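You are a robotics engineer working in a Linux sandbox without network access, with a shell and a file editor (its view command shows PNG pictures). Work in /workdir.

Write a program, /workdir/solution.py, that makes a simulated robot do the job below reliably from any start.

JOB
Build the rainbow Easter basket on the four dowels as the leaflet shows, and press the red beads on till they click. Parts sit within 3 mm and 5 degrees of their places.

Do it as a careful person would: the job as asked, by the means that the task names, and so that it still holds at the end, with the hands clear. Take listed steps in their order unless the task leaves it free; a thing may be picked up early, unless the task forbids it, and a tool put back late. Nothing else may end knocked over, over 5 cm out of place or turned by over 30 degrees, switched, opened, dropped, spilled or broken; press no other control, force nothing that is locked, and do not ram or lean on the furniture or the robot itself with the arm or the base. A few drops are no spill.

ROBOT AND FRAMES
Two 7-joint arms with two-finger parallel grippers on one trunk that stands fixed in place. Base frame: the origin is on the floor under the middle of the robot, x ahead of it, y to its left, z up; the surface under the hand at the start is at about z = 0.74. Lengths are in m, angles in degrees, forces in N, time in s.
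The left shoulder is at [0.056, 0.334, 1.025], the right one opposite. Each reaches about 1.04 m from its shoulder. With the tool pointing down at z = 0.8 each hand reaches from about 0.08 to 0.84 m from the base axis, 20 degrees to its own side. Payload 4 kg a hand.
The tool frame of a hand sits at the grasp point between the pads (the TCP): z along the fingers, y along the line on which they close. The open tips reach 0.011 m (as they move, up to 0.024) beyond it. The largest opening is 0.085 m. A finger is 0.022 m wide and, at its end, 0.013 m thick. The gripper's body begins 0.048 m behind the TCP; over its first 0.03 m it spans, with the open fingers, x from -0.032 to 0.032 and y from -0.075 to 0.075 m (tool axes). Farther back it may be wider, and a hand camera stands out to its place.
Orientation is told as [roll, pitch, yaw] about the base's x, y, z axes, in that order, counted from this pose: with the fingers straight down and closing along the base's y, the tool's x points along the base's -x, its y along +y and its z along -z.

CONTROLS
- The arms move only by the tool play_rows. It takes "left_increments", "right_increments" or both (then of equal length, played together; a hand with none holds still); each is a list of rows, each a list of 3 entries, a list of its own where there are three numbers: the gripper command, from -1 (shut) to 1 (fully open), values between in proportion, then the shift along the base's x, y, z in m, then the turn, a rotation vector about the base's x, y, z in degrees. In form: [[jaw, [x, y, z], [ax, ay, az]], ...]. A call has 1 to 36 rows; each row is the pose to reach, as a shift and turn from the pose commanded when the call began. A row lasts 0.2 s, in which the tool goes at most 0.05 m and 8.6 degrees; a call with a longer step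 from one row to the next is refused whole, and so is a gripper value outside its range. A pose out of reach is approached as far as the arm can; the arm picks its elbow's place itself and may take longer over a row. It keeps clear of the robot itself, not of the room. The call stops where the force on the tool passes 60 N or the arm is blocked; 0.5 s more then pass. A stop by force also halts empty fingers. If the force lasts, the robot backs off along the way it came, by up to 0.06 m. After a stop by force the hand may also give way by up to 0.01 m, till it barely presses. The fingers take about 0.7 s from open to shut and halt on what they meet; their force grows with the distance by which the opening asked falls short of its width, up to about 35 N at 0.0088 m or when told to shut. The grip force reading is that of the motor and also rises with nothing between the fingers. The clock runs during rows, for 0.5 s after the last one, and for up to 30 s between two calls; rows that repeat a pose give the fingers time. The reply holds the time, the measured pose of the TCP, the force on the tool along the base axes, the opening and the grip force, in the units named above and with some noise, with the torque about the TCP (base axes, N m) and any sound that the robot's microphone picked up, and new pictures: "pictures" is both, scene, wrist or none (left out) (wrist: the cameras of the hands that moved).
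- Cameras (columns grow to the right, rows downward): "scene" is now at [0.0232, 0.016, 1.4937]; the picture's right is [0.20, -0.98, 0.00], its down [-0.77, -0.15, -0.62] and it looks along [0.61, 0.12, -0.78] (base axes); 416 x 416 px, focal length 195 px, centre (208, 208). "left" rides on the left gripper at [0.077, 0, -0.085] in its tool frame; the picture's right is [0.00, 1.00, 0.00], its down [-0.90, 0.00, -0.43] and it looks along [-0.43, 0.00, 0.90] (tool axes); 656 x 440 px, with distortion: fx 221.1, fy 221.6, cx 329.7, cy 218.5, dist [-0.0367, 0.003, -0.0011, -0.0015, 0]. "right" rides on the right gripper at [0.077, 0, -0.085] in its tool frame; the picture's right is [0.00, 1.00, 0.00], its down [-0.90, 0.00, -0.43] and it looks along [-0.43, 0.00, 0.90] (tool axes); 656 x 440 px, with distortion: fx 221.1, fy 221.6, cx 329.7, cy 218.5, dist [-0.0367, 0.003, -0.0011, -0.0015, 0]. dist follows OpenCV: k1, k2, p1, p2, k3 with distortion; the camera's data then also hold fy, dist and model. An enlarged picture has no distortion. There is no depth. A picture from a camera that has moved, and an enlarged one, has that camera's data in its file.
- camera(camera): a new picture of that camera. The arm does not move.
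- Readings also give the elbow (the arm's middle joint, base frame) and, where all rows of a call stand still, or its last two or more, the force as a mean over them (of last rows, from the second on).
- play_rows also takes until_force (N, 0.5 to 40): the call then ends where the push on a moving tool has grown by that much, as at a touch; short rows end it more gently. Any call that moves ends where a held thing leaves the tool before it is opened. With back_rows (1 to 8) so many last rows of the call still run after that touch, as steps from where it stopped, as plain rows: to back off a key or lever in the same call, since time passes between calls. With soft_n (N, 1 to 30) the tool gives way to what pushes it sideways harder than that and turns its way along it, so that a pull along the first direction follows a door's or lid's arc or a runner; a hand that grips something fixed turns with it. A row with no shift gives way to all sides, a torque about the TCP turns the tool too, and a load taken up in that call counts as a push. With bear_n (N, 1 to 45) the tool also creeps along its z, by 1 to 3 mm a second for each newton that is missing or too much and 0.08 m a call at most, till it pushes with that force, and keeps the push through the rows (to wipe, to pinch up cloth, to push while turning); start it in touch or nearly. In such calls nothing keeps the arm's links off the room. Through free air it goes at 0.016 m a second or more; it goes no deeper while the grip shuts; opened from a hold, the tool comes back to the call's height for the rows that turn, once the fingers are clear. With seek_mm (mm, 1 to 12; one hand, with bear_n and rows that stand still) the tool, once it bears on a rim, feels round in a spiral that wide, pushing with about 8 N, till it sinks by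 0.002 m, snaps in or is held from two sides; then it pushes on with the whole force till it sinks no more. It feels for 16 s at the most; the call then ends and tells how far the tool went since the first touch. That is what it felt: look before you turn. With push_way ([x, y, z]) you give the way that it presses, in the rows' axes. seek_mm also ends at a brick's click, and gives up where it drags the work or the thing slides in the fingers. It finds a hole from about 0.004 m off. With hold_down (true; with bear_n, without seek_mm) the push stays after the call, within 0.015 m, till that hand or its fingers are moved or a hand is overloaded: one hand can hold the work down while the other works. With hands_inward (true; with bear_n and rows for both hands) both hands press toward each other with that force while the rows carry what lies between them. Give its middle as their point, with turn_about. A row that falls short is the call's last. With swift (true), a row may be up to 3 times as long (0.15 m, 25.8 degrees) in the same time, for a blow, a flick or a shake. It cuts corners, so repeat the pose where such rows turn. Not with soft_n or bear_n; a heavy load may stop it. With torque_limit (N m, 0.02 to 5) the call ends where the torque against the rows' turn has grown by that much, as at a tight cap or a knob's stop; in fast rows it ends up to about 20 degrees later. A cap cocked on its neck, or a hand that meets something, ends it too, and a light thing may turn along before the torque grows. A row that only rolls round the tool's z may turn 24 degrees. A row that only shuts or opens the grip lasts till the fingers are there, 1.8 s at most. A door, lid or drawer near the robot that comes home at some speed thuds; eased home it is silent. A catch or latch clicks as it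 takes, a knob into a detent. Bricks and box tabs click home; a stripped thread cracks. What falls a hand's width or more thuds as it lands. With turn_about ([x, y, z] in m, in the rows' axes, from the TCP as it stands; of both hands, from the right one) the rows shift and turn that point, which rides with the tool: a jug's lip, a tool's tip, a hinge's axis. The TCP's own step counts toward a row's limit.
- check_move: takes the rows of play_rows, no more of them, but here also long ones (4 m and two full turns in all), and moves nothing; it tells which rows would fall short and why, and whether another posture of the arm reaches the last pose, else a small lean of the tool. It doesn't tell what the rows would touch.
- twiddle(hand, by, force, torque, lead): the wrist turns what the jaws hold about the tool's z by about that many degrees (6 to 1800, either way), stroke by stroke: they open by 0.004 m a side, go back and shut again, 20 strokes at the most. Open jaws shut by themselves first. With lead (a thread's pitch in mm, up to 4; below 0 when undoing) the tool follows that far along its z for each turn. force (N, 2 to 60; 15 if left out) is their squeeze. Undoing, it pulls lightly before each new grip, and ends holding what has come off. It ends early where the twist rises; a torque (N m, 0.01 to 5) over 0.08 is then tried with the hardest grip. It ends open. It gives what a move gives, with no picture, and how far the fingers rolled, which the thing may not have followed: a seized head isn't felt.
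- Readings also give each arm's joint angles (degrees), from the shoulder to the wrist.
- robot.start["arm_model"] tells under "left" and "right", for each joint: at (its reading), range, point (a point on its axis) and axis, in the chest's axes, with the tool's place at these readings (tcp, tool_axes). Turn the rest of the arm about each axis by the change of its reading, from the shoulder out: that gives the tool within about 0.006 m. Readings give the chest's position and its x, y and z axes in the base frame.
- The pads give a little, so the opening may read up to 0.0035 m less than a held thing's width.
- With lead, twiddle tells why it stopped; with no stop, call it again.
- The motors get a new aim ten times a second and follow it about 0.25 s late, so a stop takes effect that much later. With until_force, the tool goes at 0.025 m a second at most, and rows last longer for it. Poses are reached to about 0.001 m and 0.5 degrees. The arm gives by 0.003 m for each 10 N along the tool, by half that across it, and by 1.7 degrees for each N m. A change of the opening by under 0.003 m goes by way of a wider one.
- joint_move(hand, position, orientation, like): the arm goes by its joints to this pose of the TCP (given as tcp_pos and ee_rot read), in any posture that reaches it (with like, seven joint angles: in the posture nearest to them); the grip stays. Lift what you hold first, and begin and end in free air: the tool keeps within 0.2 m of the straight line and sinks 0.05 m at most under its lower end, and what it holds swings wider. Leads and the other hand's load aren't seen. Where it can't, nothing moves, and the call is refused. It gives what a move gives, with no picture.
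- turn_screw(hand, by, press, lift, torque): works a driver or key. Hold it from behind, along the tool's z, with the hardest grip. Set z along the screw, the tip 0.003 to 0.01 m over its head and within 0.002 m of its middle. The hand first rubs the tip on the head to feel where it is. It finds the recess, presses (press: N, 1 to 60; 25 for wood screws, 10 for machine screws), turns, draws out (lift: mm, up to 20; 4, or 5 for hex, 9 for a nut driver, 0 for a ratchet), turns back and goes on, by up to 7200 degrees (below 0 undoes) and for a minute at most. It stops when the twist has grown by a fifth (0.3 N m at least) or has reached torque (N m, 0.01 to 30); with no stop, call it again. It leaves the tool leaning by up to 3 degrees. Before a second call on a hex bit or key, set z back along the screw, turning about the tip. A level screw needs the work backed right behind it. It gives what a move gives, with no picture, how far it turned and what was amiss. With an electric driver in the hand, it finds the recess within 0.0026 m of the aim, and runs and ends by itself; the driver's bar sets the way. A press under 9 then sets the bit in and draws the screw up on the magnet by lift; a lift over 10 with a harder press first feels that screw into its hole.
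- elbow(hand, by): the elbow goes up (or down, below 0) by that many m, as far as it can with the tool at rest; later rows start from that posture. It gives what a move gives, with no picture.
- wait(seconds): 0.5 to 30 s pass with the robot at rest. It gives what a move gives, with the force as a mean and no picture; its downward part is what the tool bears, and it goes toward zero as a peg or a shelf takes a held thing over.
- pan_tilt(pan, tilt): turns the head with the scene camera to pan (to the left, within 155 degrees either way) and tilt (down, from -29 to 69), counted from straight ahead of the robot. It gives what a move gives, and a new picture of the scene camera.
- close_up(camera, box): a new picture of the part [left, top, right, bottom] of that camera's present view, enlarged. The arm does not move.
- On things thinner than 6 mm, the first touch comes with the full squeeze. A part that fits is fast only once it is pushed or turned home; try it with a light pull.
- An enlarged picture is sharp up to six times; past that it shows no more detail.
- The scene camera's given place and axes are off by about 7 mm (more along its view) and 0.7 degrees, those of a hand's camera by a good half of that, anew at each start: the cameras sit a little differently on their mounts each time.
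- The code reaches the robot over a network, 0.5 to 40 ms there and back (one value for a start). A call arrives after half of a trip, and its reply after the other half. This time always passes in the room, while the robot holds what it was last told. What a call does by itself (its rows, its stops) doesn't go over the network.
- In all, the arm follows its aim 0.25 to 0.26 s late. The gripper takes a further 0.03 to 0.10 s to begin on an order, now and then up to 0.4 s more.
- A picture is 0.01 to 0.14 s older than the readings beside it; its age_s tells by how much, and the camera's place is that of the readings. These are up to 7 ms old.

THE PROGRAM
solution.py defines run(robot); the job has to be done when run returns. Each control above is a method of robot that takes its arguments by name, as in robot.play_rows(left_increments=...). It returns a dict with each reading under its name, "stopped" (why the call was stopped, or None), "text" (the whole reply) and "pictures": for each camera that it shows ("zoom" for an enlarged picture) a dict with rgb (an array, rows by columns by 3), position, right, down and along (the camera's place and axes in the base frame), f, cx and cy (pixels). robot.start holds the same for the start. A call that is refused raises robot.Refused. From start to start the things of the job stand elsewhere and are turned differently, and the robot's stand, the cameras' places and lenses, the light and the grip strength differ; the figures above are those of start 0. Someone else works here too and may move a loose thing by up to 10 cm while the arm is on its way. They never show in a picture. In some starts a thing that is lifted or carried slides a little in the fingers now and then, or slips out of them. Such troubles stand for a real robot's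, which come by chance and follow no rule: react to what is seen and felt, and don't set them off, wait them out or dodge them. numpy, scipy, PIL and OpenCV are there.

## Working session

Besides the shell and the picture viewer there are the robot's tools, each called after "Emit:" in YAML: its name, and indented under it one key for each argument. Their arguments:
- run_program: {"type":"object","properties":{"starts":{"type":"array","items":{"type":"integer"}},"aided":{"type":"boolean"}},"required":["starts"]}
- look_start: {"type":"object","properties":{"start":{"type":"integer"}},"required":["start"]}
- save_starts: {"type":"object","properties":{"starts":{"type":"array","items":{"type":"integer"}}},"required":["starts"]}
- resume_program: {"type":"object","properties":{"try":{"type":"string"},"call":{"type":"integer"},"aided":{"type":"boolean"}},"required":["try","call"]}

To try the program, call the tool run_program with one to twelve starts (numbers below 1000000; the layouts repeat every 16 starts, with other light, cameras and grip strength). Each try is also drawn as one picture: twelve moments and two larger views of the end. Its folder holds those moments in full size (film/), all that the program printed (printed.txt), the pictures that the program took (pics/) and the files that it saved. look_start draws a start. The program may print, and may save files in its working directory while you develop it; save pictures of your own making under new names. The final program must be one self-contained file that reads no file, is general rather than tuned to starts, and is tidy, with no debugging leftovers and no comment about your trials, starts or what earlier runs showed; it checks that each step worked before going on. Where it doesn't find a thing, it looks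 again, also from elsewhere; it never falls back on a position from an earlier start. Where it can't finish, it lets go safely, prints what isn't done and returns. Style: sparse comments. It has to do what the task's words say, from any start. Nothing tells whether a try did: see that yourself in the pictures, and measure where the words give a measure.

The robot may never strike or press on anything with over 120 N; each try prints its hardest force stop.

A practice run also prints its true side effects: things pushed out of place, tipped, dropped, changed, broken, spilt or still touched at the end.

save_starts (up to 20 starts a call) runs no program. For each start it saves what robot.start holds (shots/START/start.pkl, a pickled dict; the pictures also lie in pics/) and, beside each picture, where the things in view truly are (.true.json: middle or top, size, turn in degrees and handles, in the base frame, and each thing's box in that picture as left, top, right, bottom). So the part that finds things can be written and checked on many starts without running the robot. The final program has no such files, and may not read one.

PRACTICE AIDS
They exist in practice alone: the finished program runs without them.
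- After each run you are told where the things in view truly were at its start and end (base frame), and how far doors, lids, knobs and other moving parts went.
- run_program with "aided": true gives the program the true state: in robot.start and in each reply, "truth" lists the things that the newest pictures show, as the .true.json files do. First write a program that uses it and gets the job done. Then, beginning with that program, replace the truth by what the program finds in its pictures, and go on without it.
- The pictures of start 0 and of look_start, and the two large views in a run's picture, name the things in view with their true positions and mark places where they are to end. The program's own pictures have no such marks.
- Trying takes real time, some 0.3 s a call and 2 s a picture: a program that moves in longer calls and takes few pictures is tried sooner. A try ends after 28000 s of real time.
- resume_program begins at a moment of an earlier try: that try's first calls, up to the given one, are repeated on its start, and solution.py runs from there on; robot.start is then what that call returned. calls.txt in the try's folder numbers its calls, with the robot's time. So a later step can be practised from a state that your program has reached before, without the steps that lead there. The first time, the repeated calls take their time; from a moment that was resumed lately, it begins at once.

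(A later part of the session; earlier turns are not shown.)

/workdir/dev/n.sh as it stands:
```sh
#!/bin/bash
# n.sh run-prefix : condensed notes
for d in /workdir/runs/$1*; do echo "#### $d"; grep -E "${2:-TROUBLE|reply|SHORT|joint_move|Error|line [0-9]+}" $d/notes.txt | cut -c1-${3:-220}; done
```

```bash
cd /workdir && head -c 29000 src/f_job.py
```

```text
# ---------------------------------------------------------------- the job

def leaflet_steps():
    """Kind, colour and seats on the base, step by step."""
    for layer, colour in enumerate(RAINBOW):
        middle = level((0, 0, (layer + 0.5) * THICK), 0 if layer % 2 else 90)
        yield Slat, colour, [middle @ pose((0, side * PITCH, 0)) for side in (1, -1)]
    yield Hoop, "white", [level((0, 0, len(RAINBOW) * THICK + Hoop.rest), 90)]
    yield Bead, "red", [pose(dowel + (DOWEL - 0.0015) * UP) for dowel in Base.dowels]


class Builder:
    # Wrist twist, the spot's place in the tool frame, and lean.
    ROUND_VIEWS = ((-100, (0.03, 0.06, 0.15), (0, 0)), (-50, (0.04, -0.07, 0.17), (22, 0)), (0, (0.03, 0, 0.15), (0, -22)),
                  (50, (0.04, 0.07, 0.17), (-22, 0)), (100, (0.03, -0.06, 0.15), (0, 0)))
    # How far ahead of the base, how far to the arm's side of it, and the forward lean.
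    SURVEY_SPOTS = (((0.3, 0.22, 25), (0, 0.25, 0)), ((0.25, 0.04, 15), (0.15, 0.4, 10), (-0.04, 0.12, 0)))
    FLAT, ROUGH = np.array([8, 8, 0.01, 0.01, 0.01, 5]), np.array([10, 10, 8, 1, 1, 5])

    def __init__(self, robot):
        self.arms = [Arm(robot, side) for side in ("left", "right")]
        self.scene = Scene(self.arms)
        self.to_do = list(leaflet_steps())
        self.mishaps = Trouble, robot.Refused

    # ---- moving

    def go(self, arm, goal):
        """Brings a hand to a pose in free air, with the other out of its way; False if it fell short."""
        for other in self.arms:
            if other is not arm:
                self.park(other)
        arm.parked = False
        return self.travel(arm, goal)

    def park(self, arm):
        if not arm.parked:
            spot = arm.shoulder + turn(45 * arm.sign * UP) @ [0.42, 0, 0]
            self.travel(arm, pose(spot, tool_axes(arm.easy_yaw(spot) - 90 * arm.sign)))
            arm.untangle()
            arm.parked = True

    def travel(self, arm, goal):
        scene = self.scene
        cloud = scene.cloud(goal[:3, 3], arm.held, BOARD + 0.03, 2.0) if scene.base else np.zeros((0, 3))
        sheet = place(scene.leaflet.T, Leaflet.skin()) if scene.leaflet else np.zeros((0, 3))

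        def gap(T, points):
            held = distance(T @ arm.hold, arm.held.boxes, points).min(initial=1.0) if arm.held else 1.0
            return min(clearance(T, max(arm.opening, arm.width), points), held)

        def dodge(T):
            for _ in range(15):
                if gap(T, sheet) > 0.015:
                    break
                T = shifted(T, -0.008 * scene.leaflet.T[:3, 0])
            return T

        hang = max(T[2, 3] - arm.points(T)[:, 2].min() for T in (arm.aim, goal))
        for height in hang + np.array([0.785, 0.86, 0.895, 0.935])[0 if arm.held and goal[2, 3] < 0.84 else 1:]:
            up, across, down = arm.way_to(goal, height, dodge, 0.03 if arm.held else 0.04)
            if min(gap(T, cloud) for T in across) > 0.012:
                break
        arrived = arm.play(up + up[-1:] + across + (across[-1:] + down if down else []))
        if arrived and 0.003 < np.linalg.norm(arm.position - goal[:3, 3]) < 0.03:
            arm.nudge(goal)
        return np.linalg.norm(arm.position - goal[:3, 3]) < 0.005

    def reach(self, arm, goal):
        if not self.go(arm, goal):
            raise Trouble(f"the {arm.side} hand could not get to {np.round(goal[:3, 3], 2)}")

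    def view(self, arm, point, offset, yaw, lean=(0, 0, 0), zoom=None):
        """A picture with the point at this offset in the tool frame, or from farther off if need be."""
        axes = tool_axes(yaw, lean)
        cloud = self.scene.cloud(point, arm.held, within=0.5) if self.scene.base else np.zeros((0, 3))
        for extra in np.arange(0, 0.15, 0.02):
            T = arm.leaned(backed(pose(point - axes @ offset, axes), extra), point)
            held = distance(T @ arm.hold, arm.held.boxes, cloud).min(initial=1.0) if arm.held else 1.0
            if min(clearance(T, max(arm.opening, arm.width), cloud), held) > 0.015:
                break
        self.go(arm, T)
        arm.rest()
        return arm.look(zoom)

    # ---- looking

    def find_base(self, arm, views):
        """Finds the base in the views, or else in new ones, and measures it from above."""
        scene = self.scene
        before = scene.base.T if scene.base else level((0.45, 0, BOARD + Base.rest), 0)
        for side in (0, 0.2, -0.2, 0, 0.3, -0.3):
            plan = Plan(views, (0.55, 0), (0.5, 0.7), before[2, 3], arm.held.hulls() if arm.held else ())
            found = plan.find(Base, "green", 0.35)
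            spot = found[0].position if found else before[:3, 3] + [0, side, 0]
            if found:
                scene.base = scene.base or found[0]
                scene.move_base(level(spot, yaw_of(before) + wrap(yaw_of(found[0].T) - yaw_of(before), 90)))
            views = [self.view(arm, spot, np.array([0.07, 0, 0.19 if found else 0.27]), arm.easy_yaw(spot))]
            if found and all(self.track_base(views[0], self.ROUGH, reach) for reach in (0.015, 0.005)):
                return
        if scene.base:
            scene.move_base(before)
        raise Trouble("the base is not to be seen")

    def track_base(self, view, spread=FLAT, reach=0.004):
        scene = self.scene
        T, quality = fit(scene.base, scene.base.T, [view], spread, reach, scene.things(), scene.built[-6:])
        if quality > 0.5:
            scene.move_base(level((*T[:2, 3], scene.base.position[2]), yaw_of(T)))
        return quality > 0.5

    def views_round(self, arm, spot):
        easy = arm.easy_yaw(spot)
        return [self.view(arm, spot, np.array(offset), easy + arm.sign * twist, turn((easy - 180) * UP) @ [*lean, 0])
                for twist, offset, lean in self.ROUND_VIEWS]

    def calibrate(self, arm):
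        """Finds how the hand's camera sits on its mount, by looking at the base from all sides."""
        base = self.scene.base
        for _ in range(3):
            views = self.views_round(arm, base.position)
            T, quality = fit(base, base.T, views, np.array([10, 10, 0.5, 0.3, 0.3, 5]), 0.012, [base], arm=arm)
            if quality > 0.84:
                base.T = level(T[:3, 3], yaw_of(T))
                return
            arm.mount = np.eye(4)
            self.find_base(arm, views[-1:])
        raise Trouble(f"the pictures of the {arm.side} hand do not agree")

    def survey(self, thorough=False):
        """Finds the leaflet and the parts that are still loose."""
        scene, views = self.scene, []
        for spots in self.SURVEY_SPOTS:
            for arm in sorted(self.arms, key=lambda arm: arm.parked):
                arm.opening = OPEN
                for ahead, side, lean in spots:
                    spot = scene.base.position + [ahead, arm.sign * side, 0]
                    views.append(self.view(arm, spot, np.array([0.04, 0, 0.22]), 180, (0, -lean, 0)))
            middle = scene.base.position[:2]
            for leaflet in Plan(views, middle + [0.4, 0], (0.2, 0.5), TABLE).find(Leaflet, "white", 0.3)[:1]:
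                if leaflet.setting < 0.7:
                    scene.leaflet = Leaflet("white", leaflet.T @ tilted(0, Leaflet.lean))
            known, scene.loose = scene.loose, []
            plan = Plan(views, middle + [0.13, 0], (0.36, 0.62), hidden=scene.tall_hulls())
            for kind, colour, seats in self.to_do:
                scene.loose += [part for part in plan.find(kind, colour) if part.setting > 0.3][:len(seats)]
            for part, old in itertools.product(scene.loose, known):
                if part.colour == old.colour and np.linalg.norm(part.position - old.position) < 0.02:
                    part.failed = old.failed
            if len(scene.loose) == sum(len(seats) for *_, seats in self.to_do) and not thorough:
                break
        if scene.area is None and scene.loose:
            spread = np.array([part.position for part in scene.loose])
            scene.area = box(*zip(spread.min(0), spread.max(0)))[:, :2]

    def hunt(self, part, spot, guesses=()):
        """Finds a part near a spot, however it has fallen."""
        arm = min(self.arms, key=lambda arm: arm.effort(spot))
        arm.opening = OPEN
        views = self.views_round(arm, spot)
        points = carve(views, part.colour, spot[:2], self.scene.things(part))
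        guesses = [*guesses, *(part.guesses(points) if len(points) > 10 else ())]
        T, quality = best_fit(part, guesses, views, self.scene.things())
        if quality > 0.55:
            part.T = part.resting(T)
        return quality > 0.55

    def inspect(self, arm, part, yaw):
        """Measures a loose part from two sides."""
        arm.opening = OPEN
        height = 0.17 if isinstance(part, Hoop) else 0.125
        zoom = (part.points()[:, None] + 0.012 * CORNERS).reshape(-1, 3)
        views = [self.view(arm, part.position, np.array([0.05, side, height]), yaw, zoom=zoom) for side in (0.07, -0.02)]
        guesses = [part.T]
        if isinstance(part, Slat):
            flat = level((*part.position[:2], BOARD + 0.002), yaw_of(part.T))
            guesses += [flat @ tilted(roll, 0) for roll in (35, -35, 80, -80)]
        T, quality = best_fit(part, guesses, views, self.scene.things())
        if quality > 0.6:
            part.T = part.resting(T)
        elif not self.hunt(part, part.position):
            raise Trouble(f"the {part} is not where it was seen")

    def check_hold(self, arm, view):
        """Measures how the part lies in the fingers."""
        part = arm.held
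        T, quality = fit(part, part.T, [view], part.play, 0.006, [part])
        if quality < 0.5:
            raise Trouble(f"the {part} does not lie in the fingers as it should")
        part.T, arm.hold = T, inverse(arm.T) @ T

    # ---- handling

    def pick(self, arm, part, grasp):
        """Takes the part; True if the fingers have a good bite on it."""
        part.failed.append((arm, grasp.T))
        arm.opening = grasp.opening
        self.reach(arm, backed(grasp.T, 0.045))
        arm.rest()
        T, quality = fit(part, part.T, [arm.look(part.points())], self.FLAT, 0.005, self.scene.things())
        if quality < 0.45:
            raise Trouble(f"the {part} has moved")
        part.T, goal = T, T @ inverse(grasp.hold)
        above = max(grasp.bite, 0) + (0.014 if isinstance(part, Bead) else 0.01)
        arm.settle(backed(goal, above), [[0, 0, 0.024]], 0.0008)
        arm.shift(arm.gap_to(goal) * goal[:3, 2], 0.0015, until_force=3)
        if arm.gap_to(goal) > 0.003 and grasp.sunk_fingers is not None and isinstance(part, Slat):
            self.rake(arm, goal)
        short = arm.gap_to(goal)
        if grasp.bite - short < part.bites[0] - 0.001:
            raise Trouble(f"the fingers met something beside the {part}")
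        arm.grip(0)
        if not isinstance(part, Slat) and abs(arm.width - grasp.span) > 0.004 or not 0.007 < arm.width < 0.024:
            raise Trouble(f"the fingers missed the {part}")
        arm.held, arm.hold, arm.source = part, shifted(grasp.hold, short * UP), arm.T
        arm.shift(0.012 * UP, 0.004)
        arm.shift(0.03 * UP)
        part.failed = []
        return grasp.bite - short >= part.bites[1] - 0.001

    def rake(self, arm, goal):
        """Draws a slat off the board's edge till the finger that bears on the board sinks in between them."""
        ways = np.outer((1, -1), unit(goal[:3, 1] * [1, 1, 0]))
        outward = min(ways, key=lambda way: self.scene.inside(goal[:3, 3] + 0.02 * way))
        for _ in range(5):
            arm.shift(0.0035 * outward, 0.001, bear_n=2, push_way=[0, 0, -1])
            if arm.position[2] - goal[2, 3] < 0.003:
                break
        arm.shift(0.001 * UP)

    def let_go(self, arm, way):
        arm.held = None
        arm.grip(arm.width + 0.011)
        arm.shift(way, 0.015)

    def lay_down(self, arm, seat):
        part, slant, goal = arm.held, arm.slant(), self.scene.free_spot(arm, seat)
        if goal is None or not self.go(arm, shifted(goal, 0.015 * UP)):
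            goal = arm.source
            self.go(arm, shifted(goal, 0.015 * UP))
        arm.shift((goal[2, 3] - 0.012 - arm.position[2]) * UP, 0.0015, until_force=2.5)
        arm.shift(0.0005 * UP)
        part.T = level((*part.position[:2], BOARD + part.rest), yaw_of(part.T))
        if abs(slant) > Slat.standing:
            self.topple(arm, part)
        self.let_go(arm, -0.04 * goal[:3, 2])

    def topple(self, arm, part):
        """Tips over a slat that stands on its edge between the fingers."""
        arm.held = None
        arm.grip(0.04)
        lowest = place(arm.T, corners(finger_boxes(arm.opening)[0]))[:, 2].min()
        arm.shift((BOARD + 0.013 - lowest) * UP)
        arm.shift(0.033 * unit(arm.T[:3, 1] * [1, 1, 0]), 0.003)
        part.T = shifted(part.T, 0.018 * arm.T[:3, 1])

    def line_up(self, arm, seat):
        """Holds the part just over its dowels. Returns its seat, spun as suits the arm, or None if it can't."""
        scene, part = self.scene, arm.held
        rise = scene.rise(part, seat)
        for _ in range(4):
            spun = scene.seating(arm, part, arm.hold, seat)[1]
            if spun is None:
                return None
            over = shifted(scene.base.T @ spun, (rise + 0.01) * UP)
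            if np.linalg.norm(part.position - over[:3, 3]) < 0.015:
                arm.nudge(over @ inverse(arm.hold))
            else:
                self.reach(arm, over @ inverse(arm.hold))
            arm.rest()
            view = arm.look(np.vstack([part.points(), scene.base.hulls()[1]]))
            self.check_hold(arm, view if len(part.holes) else arm.look(part.points()))
            if not self.track_base(view):
                self.find_base(arm, [arm.look()])
                continue
            over = shifted(scene.base.T @ spun, (rise + 0.01) * UP)
            if np.abs(place(over, part.skin()) - place(part.T, part.skin())).max() < 0.007:
                holes = place(arm.hold, part.holes if len(part.holes) else [[0, 0, -part.rest]])
                arm.settle(shifted(over, -0.007 * UP) @ inverse(arm.hold), holes, 0.0005)
                return spun
        return None

    def sink(self, arm, z, step, force):
        """Lowers the held part to a height or till it meets something, and tells how far above that it ended."""
        arm.shift((z - arm.held.position[2]) * UP, step, until_force=force)
        return arm.held.position[2] - z

    def thread(self, arm, spun):
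        """Slides a slat or the hoop down its dowels."""
        part, z = arm.held, (self.scene.base.T @ spun)[2, 3]
        if self.sink(arm, z + self.scene.rise(part, spun) - 0.009, 0.001, 5) > 0.002:
            return False
        before = part.T
        self.check_hold(arm, arm.look(part.points()))
        if np.abs(place(part.T, part.holes) - place(before, part.holes)).max() > 0.004:
            return False
        for force in (4, 6):
            if part.position[2] - z > 0.006:
                self.sink(arm, z + 0.004, 0.005, force)
        return self.sink(arm, z - 0.001, 0.001, 3) < 0.004

    def press(self, arm, spun):
        """Presses a bead on till it clicks."""
        z = (self.scene.base.T @ spun)[2, 3]
        self.sink(arm, z - 0.004, 0.0008, 10)
        return "snap" in arm.text

    def seat(self, arm, seat):
        """Puts the held part on its seat and lets go; False if it is still in the hand."""
        part = arm.held
        for _ in range(3):
            spun = self.line_up(arm, seat)
            if spun is None:
                return False
            rise = self.scene.rise(part, seat)
            if self.press(arm, spun) if isinstance(part, Bead) else self.thread(arm, spun):
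                self.let_go(arm, (rise + 0.02) * UP)
                part.T = self.scene.base.T @ spun
                return True
            clear = (self.scene.base.T @ spun)[2, 3] + rise + 0.01
            arm.shift((clear - part.position[2]) * UP, 0.008)
        return False

    def check_seated(self, arm, part, seat):
        arm.rest()
        view = arm.look(part.points())
        T, quality = fit(part, part.T, [view], np.array([2, 2, 3, 1, 2, 1]), 0.004, self.scene.things())
        if quality < 0.4 or not self.scene.sits_on(part, T, seat):
            raise Trouble(f"the {part} is not on its seat")

    # ---- the order of work

    def next_part(self, kind, colour, seats):
        """The part to go on with: one that has fallen on the basket, or else the one nearest the busy hand."""
        scene = self.scene
        parts = [part for part in scene.loose if part.colour == colour]
        if len(parts) < len(seats):
            fallen = kind(colour, scene.base.T)
            if self.hunt(fallen, scene.base.position, [scene.base.T @ seat for seat in seats]):
                scene.loose.append(fallen)
                return fallen
        if not parts:
            raise Trouble(f"no {colour} {kind.__name__.lower()} is to be seen")
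        side = min(self.arms, key=lambda arm: arm.parked).sign
        return max(parts, key=lambda part: side * part.position[1] + 100 * max(part.position[2] - BOARD - 0.012, 0))

    def fetch(self, kind, colour, seats):
        """One go at the next part of a step."""
        scene = self.scene
        part = self.next_part(kind, colour, seats)
        taken = [i for i, seat in enumerate(seats) if kind is not Bead and scene.sits_on(part, part.T, seat)]
        if not taken:
            arm, grasp, _ = scene.grasp(part, seats[0])
            self.inspect(arm, part, tool_yaw(grasp.T))
            arm, grasp, direct = scene.grasp(part, seats[0])
            if not (self.pick(arm, part, grasp) and direct and self.seat(arm, seats[0])):
                return self.lay_down(arm, seats[0])
            self.check_seated(arm, part, seats[0])
        scene.loose.remove(part)
        scene.built.append(part)
        del seats[taken[0] if taken else 0]

    def empty_hands(self):
        for arm in self.arms:
            if arm.held:
                self.lay_down(arm, self.to_do[0][2][0])
            elif not arm.parked and arm.opening < OPEN:
                self.let_go(arm, -0.04 * arm.T[:3, 2])

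    def fill_seat(self, kind, colour, seats):
        side = min(self.arms, key=lambda arm: arm.parked).sign
        seats.sort(key=lambda seat: -side * (self.scene.base.T @ seat)[1, 3])
        count, troubles, in_doubt = len(seats), 0, False
        for _ in range(10):
            try:
                if in_doubt:
                    self.empty_hands()
                    self.survey(thorough=troubles > 1)
                    in_doubt = False
                self.fetch(kind, colour, seats)
            except self.mishaps as trouble:
                print(f"Trying again: {trouble}.")
                troubles, in_doubt = troubles + 1, True
            if len(seats) < count:
                return
        raise Trouble(f"a {colour} {kind.__name__.lower()} could not be fitted")

    def build(self):
        for arm in self.arms:
            self.park(arm)
        self.find_base(self.arms[0], [arm.first for arm in self.arms])
        for arm in self.arms:
            self.calibrate(arm)
        self.survey()
        while self.to_do:
            self.fill_seat(*self.to_do[0])
            self.to_do = [step for step in self.to_do if step[2]]


def run(robot):
    builder = Builder(robot)
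    try:
        builder.build()
    except builder.mishaps as trouble:
        left = ", ".join(f"{len(seats)} {colour} {kind.__name__.lower()}" for kind, colour, seats in builder.to_do)
        print(f"Stopped: {trouble}. Not fitted: {left}.")
        with suppress(*builder.mishaps):
            builder.empty_hands()
    for arm in builder.arms:
        builder.park(arm)
```

```bash
cd /workdir && cat dev/log.py dev/df.py && cat dev/odd.py && ls runs/015_start102 && dev/n.sh 015 "TROUBLE|Error|slipped|lay_down|hunt" 200 | head -120
```

```text
# ======== dev logging
import pickle,time,re,traceback,functools
np.set_printoptions(suppress=True,linewidth=200,precision=4)
NOTES=[]; FITS=[]; STATE=dict(n=0,t=0,truth=None,troubles=0,depth=0)
def note(*a): NOTES.append(f"[{STATE['n']} {STATE['t']:.0f}s] "+' '.join(str(x) for x in a))
def fmt(T): return f"{T[:3,3].round(4)} y{yaw_of(T):.1f} rp{roll_and_pitch(T).round(1)}"
class Proxy:
    def __init__(s,r): s.r=r; s.start=r.start; s.Refused=r.Refused
    def __getattr__(s,name):
        def call(**k):
            out=getattr(s.r,name)(**k); STATE['n']+=1; STATE['t']=out.get('time_s',STATE['t'])
            for p in (out.get('pictures') or {}).values(): p['n']=STATE['n']+1
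            if out.get('truth'): STATE['truth']=out['truth']
            extra=[l for l in out['text'].split('\n') if not re.match(r'(time_s|left_|right_|chest|head pan|picture|(left|right) joints allow|\s*$)',l)]
            extra=[l.split('; the commanded')[0] for l in extra if 'changed by as much as was asked' not in l and 'stops so far' not in l]
            if name in('play_rows','joint_move') and extra: note('   reply:',' | '.join(extra)[:260])
            if name=='joint_move': note('joint_move',out[k['hand']+'_joint angles'])
            return out
        return call
_fit=fit
def fit(part,T,views,spread,reach,things,riders=(),arm=None):
    R,q=_fit(part,T,views,spread,reach,things,riders,arm); D=inverse(T)@R
    note(f"   fit {part} pics{[v.picture.get('n') for v in views]} q={q:.2f} d={(D[:3,3]*1e3).round(1)} r={turn_of(D[:3,:3]).round(1)}")
    FITS.append(dict(kind=type(part).__name__,colour=part.colour,T=T,R=R,q=q,spread=spread,reach=reach,things=[(type(t).__name__,t.colour,t.T.copy(),t is part,t in riders) for t in things],
      views=[dict(pic={k:x for k,x in v.picture.items() if k!='rgb'},side=v.arm.side,tool=v.tool,width=v.width,mount=v.arm.mount) for v in views]))
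    return R,q
def traced(cls,name,say):
    f=getattr(cls,name)
    @functools.wraps(f)
    def g(self,*a,**k):
        t0=time.process_time()
        try: r=f(self,*a,**k)
        except Trouble as e:
            if not hasattr(e,'seen'):
                e.seen=1; note('TROUBLE in',name,e); STATE['troubles']+=1
            raise
        m=say(self,r,time.process_time()-t0,*a,**k)
        if m: note(name,m)
        return r
    setattr(cls,name,g)
def st(a): return f"{a.side} at {a.position} F{a.force} w{a.width}"
traced(Scene,'grasp',lambda s,r,t,p,seat:f"{p} {fmt(p.T)} {r[0].side} direct={r[2]} lean{tool_lean(r[1].T)[:2].round()} off{r[1].hold[0,3]:.3f} bite{r[1].bite*1e3:.1f} room{(r[1].opening-r[1].span)*1e3:.0f} span{r[1].span:.4f} tw{r[0].twist(r[1].T):.0f} {t:.1f}s")
traced(Scene,'free_spot',lambda s,r,t,a,seat:"None" if r is None else f"{r[:3,3]} lean{tool_lean(r)[:2].round()} {t:.1f}s")
traced(Builder,'hunt',lambda s,r,t,p,*a:f"{r} {p} {fmt(p.T)} {t:.1f}s")
traced(Builder,'travel',lambda s,r,t,a,g:None if r else f"SHORT goal {g[:3,3]} lean{tool_lean(g)[:2].round()} tw{a.twist(g):.0f} str{a.stretch(g):.3f} {st(a)} j{a.joints}")
traced(Builder,'survey',lambda s,r,t,*a,**k:f"{len(s.scene.loose)} parts leaflet {s.scene.leaflet and s.scene.leaflet.position} {t:.1f}s "+' '.join(f"{p.colour[:2]}{p.position[:2].round(3)}" for p in s.scene.loose))
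traced(Builder,'calibrate',lambda s,r,t,a:f"{a.side} {fmt(s.scene.base.T)} mount {a.mount[:3,3]} {turn_of(a.mount[:3,:3]).round(2)}")
traced(Builder,'find_base',lambda s,r,t,*a:fmt(s.scene.base.T))
traced(Builder,'pick',lambda s,r,t,a,p,g:f"{r} {st(a)} hold z {a.hold[2,3]:.4f} planned {g.hold[2,3]:.4f}")
traced(Arm,'shift',lambda s,r,t,*a,**k:st(s)+f' by {a[0]}' if k and not(s.held and s.held.position[2]>.765) else None)
traced(Builder,'topple',lambda s,r,t,a,p:st(a))
traced(Builder,'lay_down',lambda s,r,t,a,seat:st(a))
traced(Builder,'line_up',lambda s,r,t,a,seat:f"{r is not None} {st(a)} base {fmt(s.scene.base.T)}"+('' if r is None else f" err{((a.held.position-(s.scene.base.T@r)[:3,3])*1e3).round(1)} tw{a.twist(a.T):.0f} lean{tool_lean(a.T)[:2].round(1)}"))
traced(Builder,'sink',lambda s,r,t,a,*k:f"left {r*1e3:.1f} {st(a)}")
traced(Builder,'seat',lambda s,r,t,a,seat:f"{r}")
for n in('inspect','check_hold','check_seated','thread','press','reach','empty_hands','next_part'): traced(Builder,n,lambda *a,**k:None)
_fetch=Builder.fetch
def fetch(self,*a,**k):
    if STATE['troubles']>=MAXTROUBLE or len(self.scene.built)>=MAXPARTS: raise KeyboardInterrupt
    note('======',a[1],len(self.scene.built))
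    return _fetch(self,*a,**k)
Builder.fetch=fetch
_run=run
def run(robot):
    try: _run(Proxy(robot))
    except KeyboardInterrupt: print('dev stop')
    except Exception: note(traceback.format_exc()); print(traceback.format_exc()[-600:])
    print('time',round(STATE['t']),'calls',STATE['n'],'troubles',STATE['troubles'])
    open('notes.txt','w').write('\n'.join(NOTES)+'\n'); pickle.dump(FITS,open('fits.pkl','wb'))
# df.py cols run:nums... : draw logged fits by picture number
from lib import *
import functools,os
def load(run):
    return pickle.load(open(f'/workdir/runs/{run}/fits.pkl','rb'))
@functools.cache
def files(run):
    ns=[int(l.split()[0])+1 for l in open(f'/workdir/runs/{run}/calls.txt') if l.split()[-1] in('camera','close_up')]
    fs=sorted((f for f in glob.glob(f'/workdir/runs/{run}/pics/*.png') if not os.path.basename(f).startswith('000')),key=lambda f:int(os.path.basename(f).split('_')[0]))
    return dict(zip(ns[::-1],fs[::-1]))
def views(run,F):
    V=[]
    for v in F['views']:
        a=Fake(v['side']); a.T=v['tool']; a.width=v['width']; a.mount=v['mount']; p=dict(v['pic'])
        f=files(run)[p['n']]; p['rgb']=cv2.imread(f)[...,::-1].copy(); V.append(View(p,a))
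    return V
def rebuild(F):
    part=globals()[F['kind']](F['colour'],F['T']); things=[]; riders=[]
    for k,c,T,me,rider in F['things']:
        t=part if me else globals()[k](c,T); things.append(t)
        if rider: riders.append(t)
    return part,things,riders
def picture(v,part,things,riders,R):
    im=np.clip(v.picture['rgb'],0,255).astype(np.uint8)[...,::-1].copy()
    for m in (part,*riders):
        T=R@inverse(part.T)@m.T; fr=v.free(screens(m,T,v,things))
        if m is part: cv2.drawContours(im,cv2.findContours(fr,cv2.RETR_LIST,cv2.CHAIN_APPROX_NONE)[0],-1,(255,255,0),1)
        for k in marks_of(m,T,v,fr,.0012):
            for u,d in zip(k['uv'],misses(k,T)): cv2.circle(im,tuple(np.round(u).astype(int)),1,(0,255,0) if abs(d)<.0005 else (0,0,255),-1)
    return im
if __name__=='__main__':
    ims=[]
    for arg in sys.argv[2:]:
        run,ns=arg.split(':'); L=load(run)
        for n in ns.split(','):
            if n.endswith('p'):
                ims.append(cv2.imread(files(run)[int(n[:-1])])); continue
            F=max([F for F in L if any(v['pic'].get('n')==int(n.rstrip('b')) for v in F['views']) and (F['kind']=='Base')==n.endswith('b')],key=lambda F:F['q'])
            for v in views(run,F):
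                im=picture(v,*rebuild(F),F['R']); cv2.putText(im,f"{run[4:]} {v.picture['n']} q{F['q']:.2f}",(3,18),0,.6,(0,255,255),2); ims.append(im)
    mos(ims,int(sys.argv[1]),'/workdir/v.png',scale=min(1,2.4/int(sys.argv[1])))
def truths(name):
    t=STATE['truth']; t=t.get('things',t) if isinstance(t,dict) else t
    return [(x['centre'],x['yaw'],x['tilt']) for x in (t or []) if name in x['name']]
def drop_test(self):
    sc=self.scene; k=0
    for part in [p for p in sc.loose if not isinstance(p,Slat)][::-1]:
        seat=[s for _,c,s in self.to_do if c==part.colour][0][0]
        for rep in range(2 if isinstance(part,Bead) else 1):
          note('======',part,part.position); k+=1
          try:
            arm,g,_=sc.grasp(part,seat); self.inspect(arm,part,tool_yaw(g.T)); note('TRUTH',truths(type(part).__name__.lower()))
            if rep and k%4!=2: break
            arm,g,d=sc.grasp(part,seat); self.pick(arm,part,g)
            goal=sc.free_spot(arm,seat); h=(.1,.03)[rep]
            self.reach(arm,shifted(goal,[0,.06,h]))
            rows=arm.rows(arm.line(shifted(arm.aim,[0,-.12,0]),.03))
            for r in rows: r[0]=-.3
            arm.held=None; arm.read(arm.robot.play_rows(**{arm.side+'_increments':rows})); arm.aim=arm.T.copy(); arm.opening=OPEN
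            arm.shift(.05*UP); arm.rest(); arm.rest(); v=self.view(arm,goal[:3,3],np.array([.04,0,.2]),tool_yaw(arm.T))
            note('DROPPED at',goal[:3,3],h,'TRUTH',truths(type(part).__name__.lower()))
            f=Plan([v],goal[:2,3],(.2,.2),hidden=sc.tall_hulls() if isinstance(part,Bead) else ()).find(type(part),part.colour)
            f=[q for q in f if all(np.linalg.norm(q.position-o.position)>.012 for o in sc.loose if o is not part and o.colour==part.colour)]
            if not f: break
            part.T=f[0].T
          except Trouble as e: print(e); self.recover(seat); break
def build(self):
    for arm in self.arms: self.park(arm)
    self.find_base(self.arms[0], [arm.first for arm in self.arms])
    for arm in self.arms: self.calibrate(arm)
    self.survey(); sc=self.scene
    if min(np.linalg.norm(sc.base.position[:2]-q) for q in([.505,.126],[.35,.071]))<.003: return drop_test(self)
    for part in sorted(sc.loose,key=lambda p:p.position[1]):
        if sc.inside(part.position)>.03 or not isinstance(part,Slat) or abs(wrap(yaw_of(part.T)-90,180))>10: continue
        seats=[s for k,c,s in self.to_do if c==part.colour][0]; seat=min(seats,key=lambda T:abs((sc.base.T@T)[1,3]-part.position[1]))
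        note('======',part,part.position)
        for attempt in range(4):
            try:
                arm,g,_=sc.grasp(part,seat); self.inspect(arm,part,tool_yaw(g.T))
                if part.position[2]>BOARD+.004 and abs(part.T[2,2])>.995: break
                arm,g,d=sc.grasp(part,seat); self.pick(arm,part,g)
                self.lay_down(arm,seat)
            except Trouble as e:
                print(e); self.recover(seat)
                if 'slipped' in str(e): break
Builder.build=build
calls.txt
film
film.png
fits.pkl
notes.txt
pics
printed.txt
solution.py
#### /workdir/runs/015_start100
[431 577s] lay_down right at [ 0.5266 -0.2674  0.8176] F[ 0.1  0.1 -0.1] w0.0291
#### /workdir/runs/015_start101
[137 204s] lay_down left at [0.5851 0.4553 0.8161] F[-0.8 -0.3 -0.6] w0.0285
[294 398s] TROUBLE in travel the yellow slat slipped out of the fingers
#### /workdir/runs/015_start102
[303 447s] TROUBLE in travel the orange slat slipped out of the fingers
    if self.hunt(fallen, scene.base.position, [scene.base.T @ seat for seat in seats]):
  File "solution.py", line 1097, in hunt
AttributeError: 'Leaflet' object has no attribute 'pieces'
#### /workdir/runs/015_start103
[135 228s] lay_down left at [0.5774 0.3117 0.8172] F[-0.1 -0.1  0.6] w0.0288
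[245 392s] lay_down left at [ 0.3845 -0.054   0.8133] F[-0.6 -0.7 -0.4] w0.0288
#### /workdir/runs/015_start104
[270 386s] lay_down right at [ 0.6162 -0.2189  0.8131] F[ 0.7 -0.3  0.1] w0.0291
#### /workdir/runs/015_start106
[262 384s] lay_down right at [ 0.5199 -0.126   0.8175] F[0.1 0.2 0.7] w0.0308
#### /workdir/runs/015_start107
[94 174s] TROUBLE in travel the purple slat slipped out of the fingers
    if self.hunt(fallen, scene.base.position, [scene.base.T @ seat for seat in seats]):
  File "solution.py", line 1097, in hunt
AttributeError: 'Leaflet' object has no attribute 'pieces'
#### /workdir/runs/015_start108
[101 166s] lay_down left at [0.5265 0.2177 0.8181] F[0.2 1.5 0.1] w0.0204
[124 205s] lay_down left at [0.4879 0.2206 0.823 ] F[ 0.1  1.  -0.7] w0.0511
[147 245s] lay_down left at [0.4887 0.2223 0.8254] F[-0.4 -0.2 -0.3] w0.0515
[300 443s] lay_down left at [0.5175 0.3631 0.8191] F[-0.8  0.3  0.9] w0.0203
[324 483s] lay_down left at [0.5454 0.3324 0.8225] F[ 0.3  0.3 -0.7] w0.0511
[340 502s] TROUBLE in travel the green slat slipped out of the fingers
[498 740s] lay_down left at [0.5208 0.2334 0.8139] F[-0.4 -0.2  0. ] w0.0292
#### /workdir/runs/015_start109
[138 207s] lay_down right at [ 0.6015 -0.1132  0.8126] F[-0.1  0.2  0.2] w0.0294
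[189 288s] lay_down right at [0.4608 0.1732 0.8124] F[ 0.7 -0.1 -0.7] w0.0291
[214 346s] lay_down left at [0.4451 0.1861 0.8148] F[ 0.1 -0.5 -0.5] w0.0296
[235 388s] lay_down left at [0.4475 0.1851 0.816 ] F[ 0.1  0.2 -0.8] w0.0296
[257 432s] lay_down left at [0.4477 0.1819 0.8141] F[0.1 0.3 0. ] w0.0297
[278 477s] lay_down left at [0.4491 0.1858 0.8127] F[ 0.1 -1.2  0.8] w0.0297
[299 521s] lay_down left at [0.4481 0.1833 0.8164] F[-0.4  0.1  0.1] w0.0297
[323 566s] lay_down left at [0.4478 0.1843 0.8159] F[ 0.1  0.1 -0.2] w0.0281
[345 611s] lay_down left at [0.4478 0.1865 0.8141] F[ 0.4  0.7 -0.5] w0.0298
[365 654s] lay_down left at [0.4468 0.1847 0.8109] F[-0.1  0.1  1.3] w0.0293
[385 696s] lay_down left at [0.4467 0.1864 0.8141] F[ 0.  -0.7 -0.3] w0.0283
#### /workdir/runs/015_start111
[192 301s] lay_down left at [0.4604 0.4462 0.8144] F[-0.4 -0.4  0.3] w0.0294
#### /workdir/runs/015_start97
[143 222s] lay_down left at [ 0.6209 -0.0231  0.8168] F[ 0.  -0.6  0. ] w0.0289
[459 647s] lay_down right at [ 0.4882 -0.1211  0.8218] F[0.1 0.5 0.8] w0.0512
#### /workdir/runs/015_start98
[191 302s] lay_down left at [ 0.4828 -0.1245  0.8128] F[-0.8 -0.5 -0.1] w0.0287
[207 329s] TROUBLE in travel the green slat slipped out of the fingers
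[385 590s] TROUBLE in travel the orange slat slipped out of the fingers
[425 669s] lay_down right at [0.4566 0.2205 0.8198] F[ 0.2  0.1 -0.6] w0.0291
[477 748s] TROUBLE in pick the fingers met something beside the pink slat
[541 856s] TROUBLE in pick the fingers met something beside the pink slat
[581 946s] lay_down left at [0.5069 0.2165 0.8139] F[-0.8 -0.1  0.1] w0.0292
```

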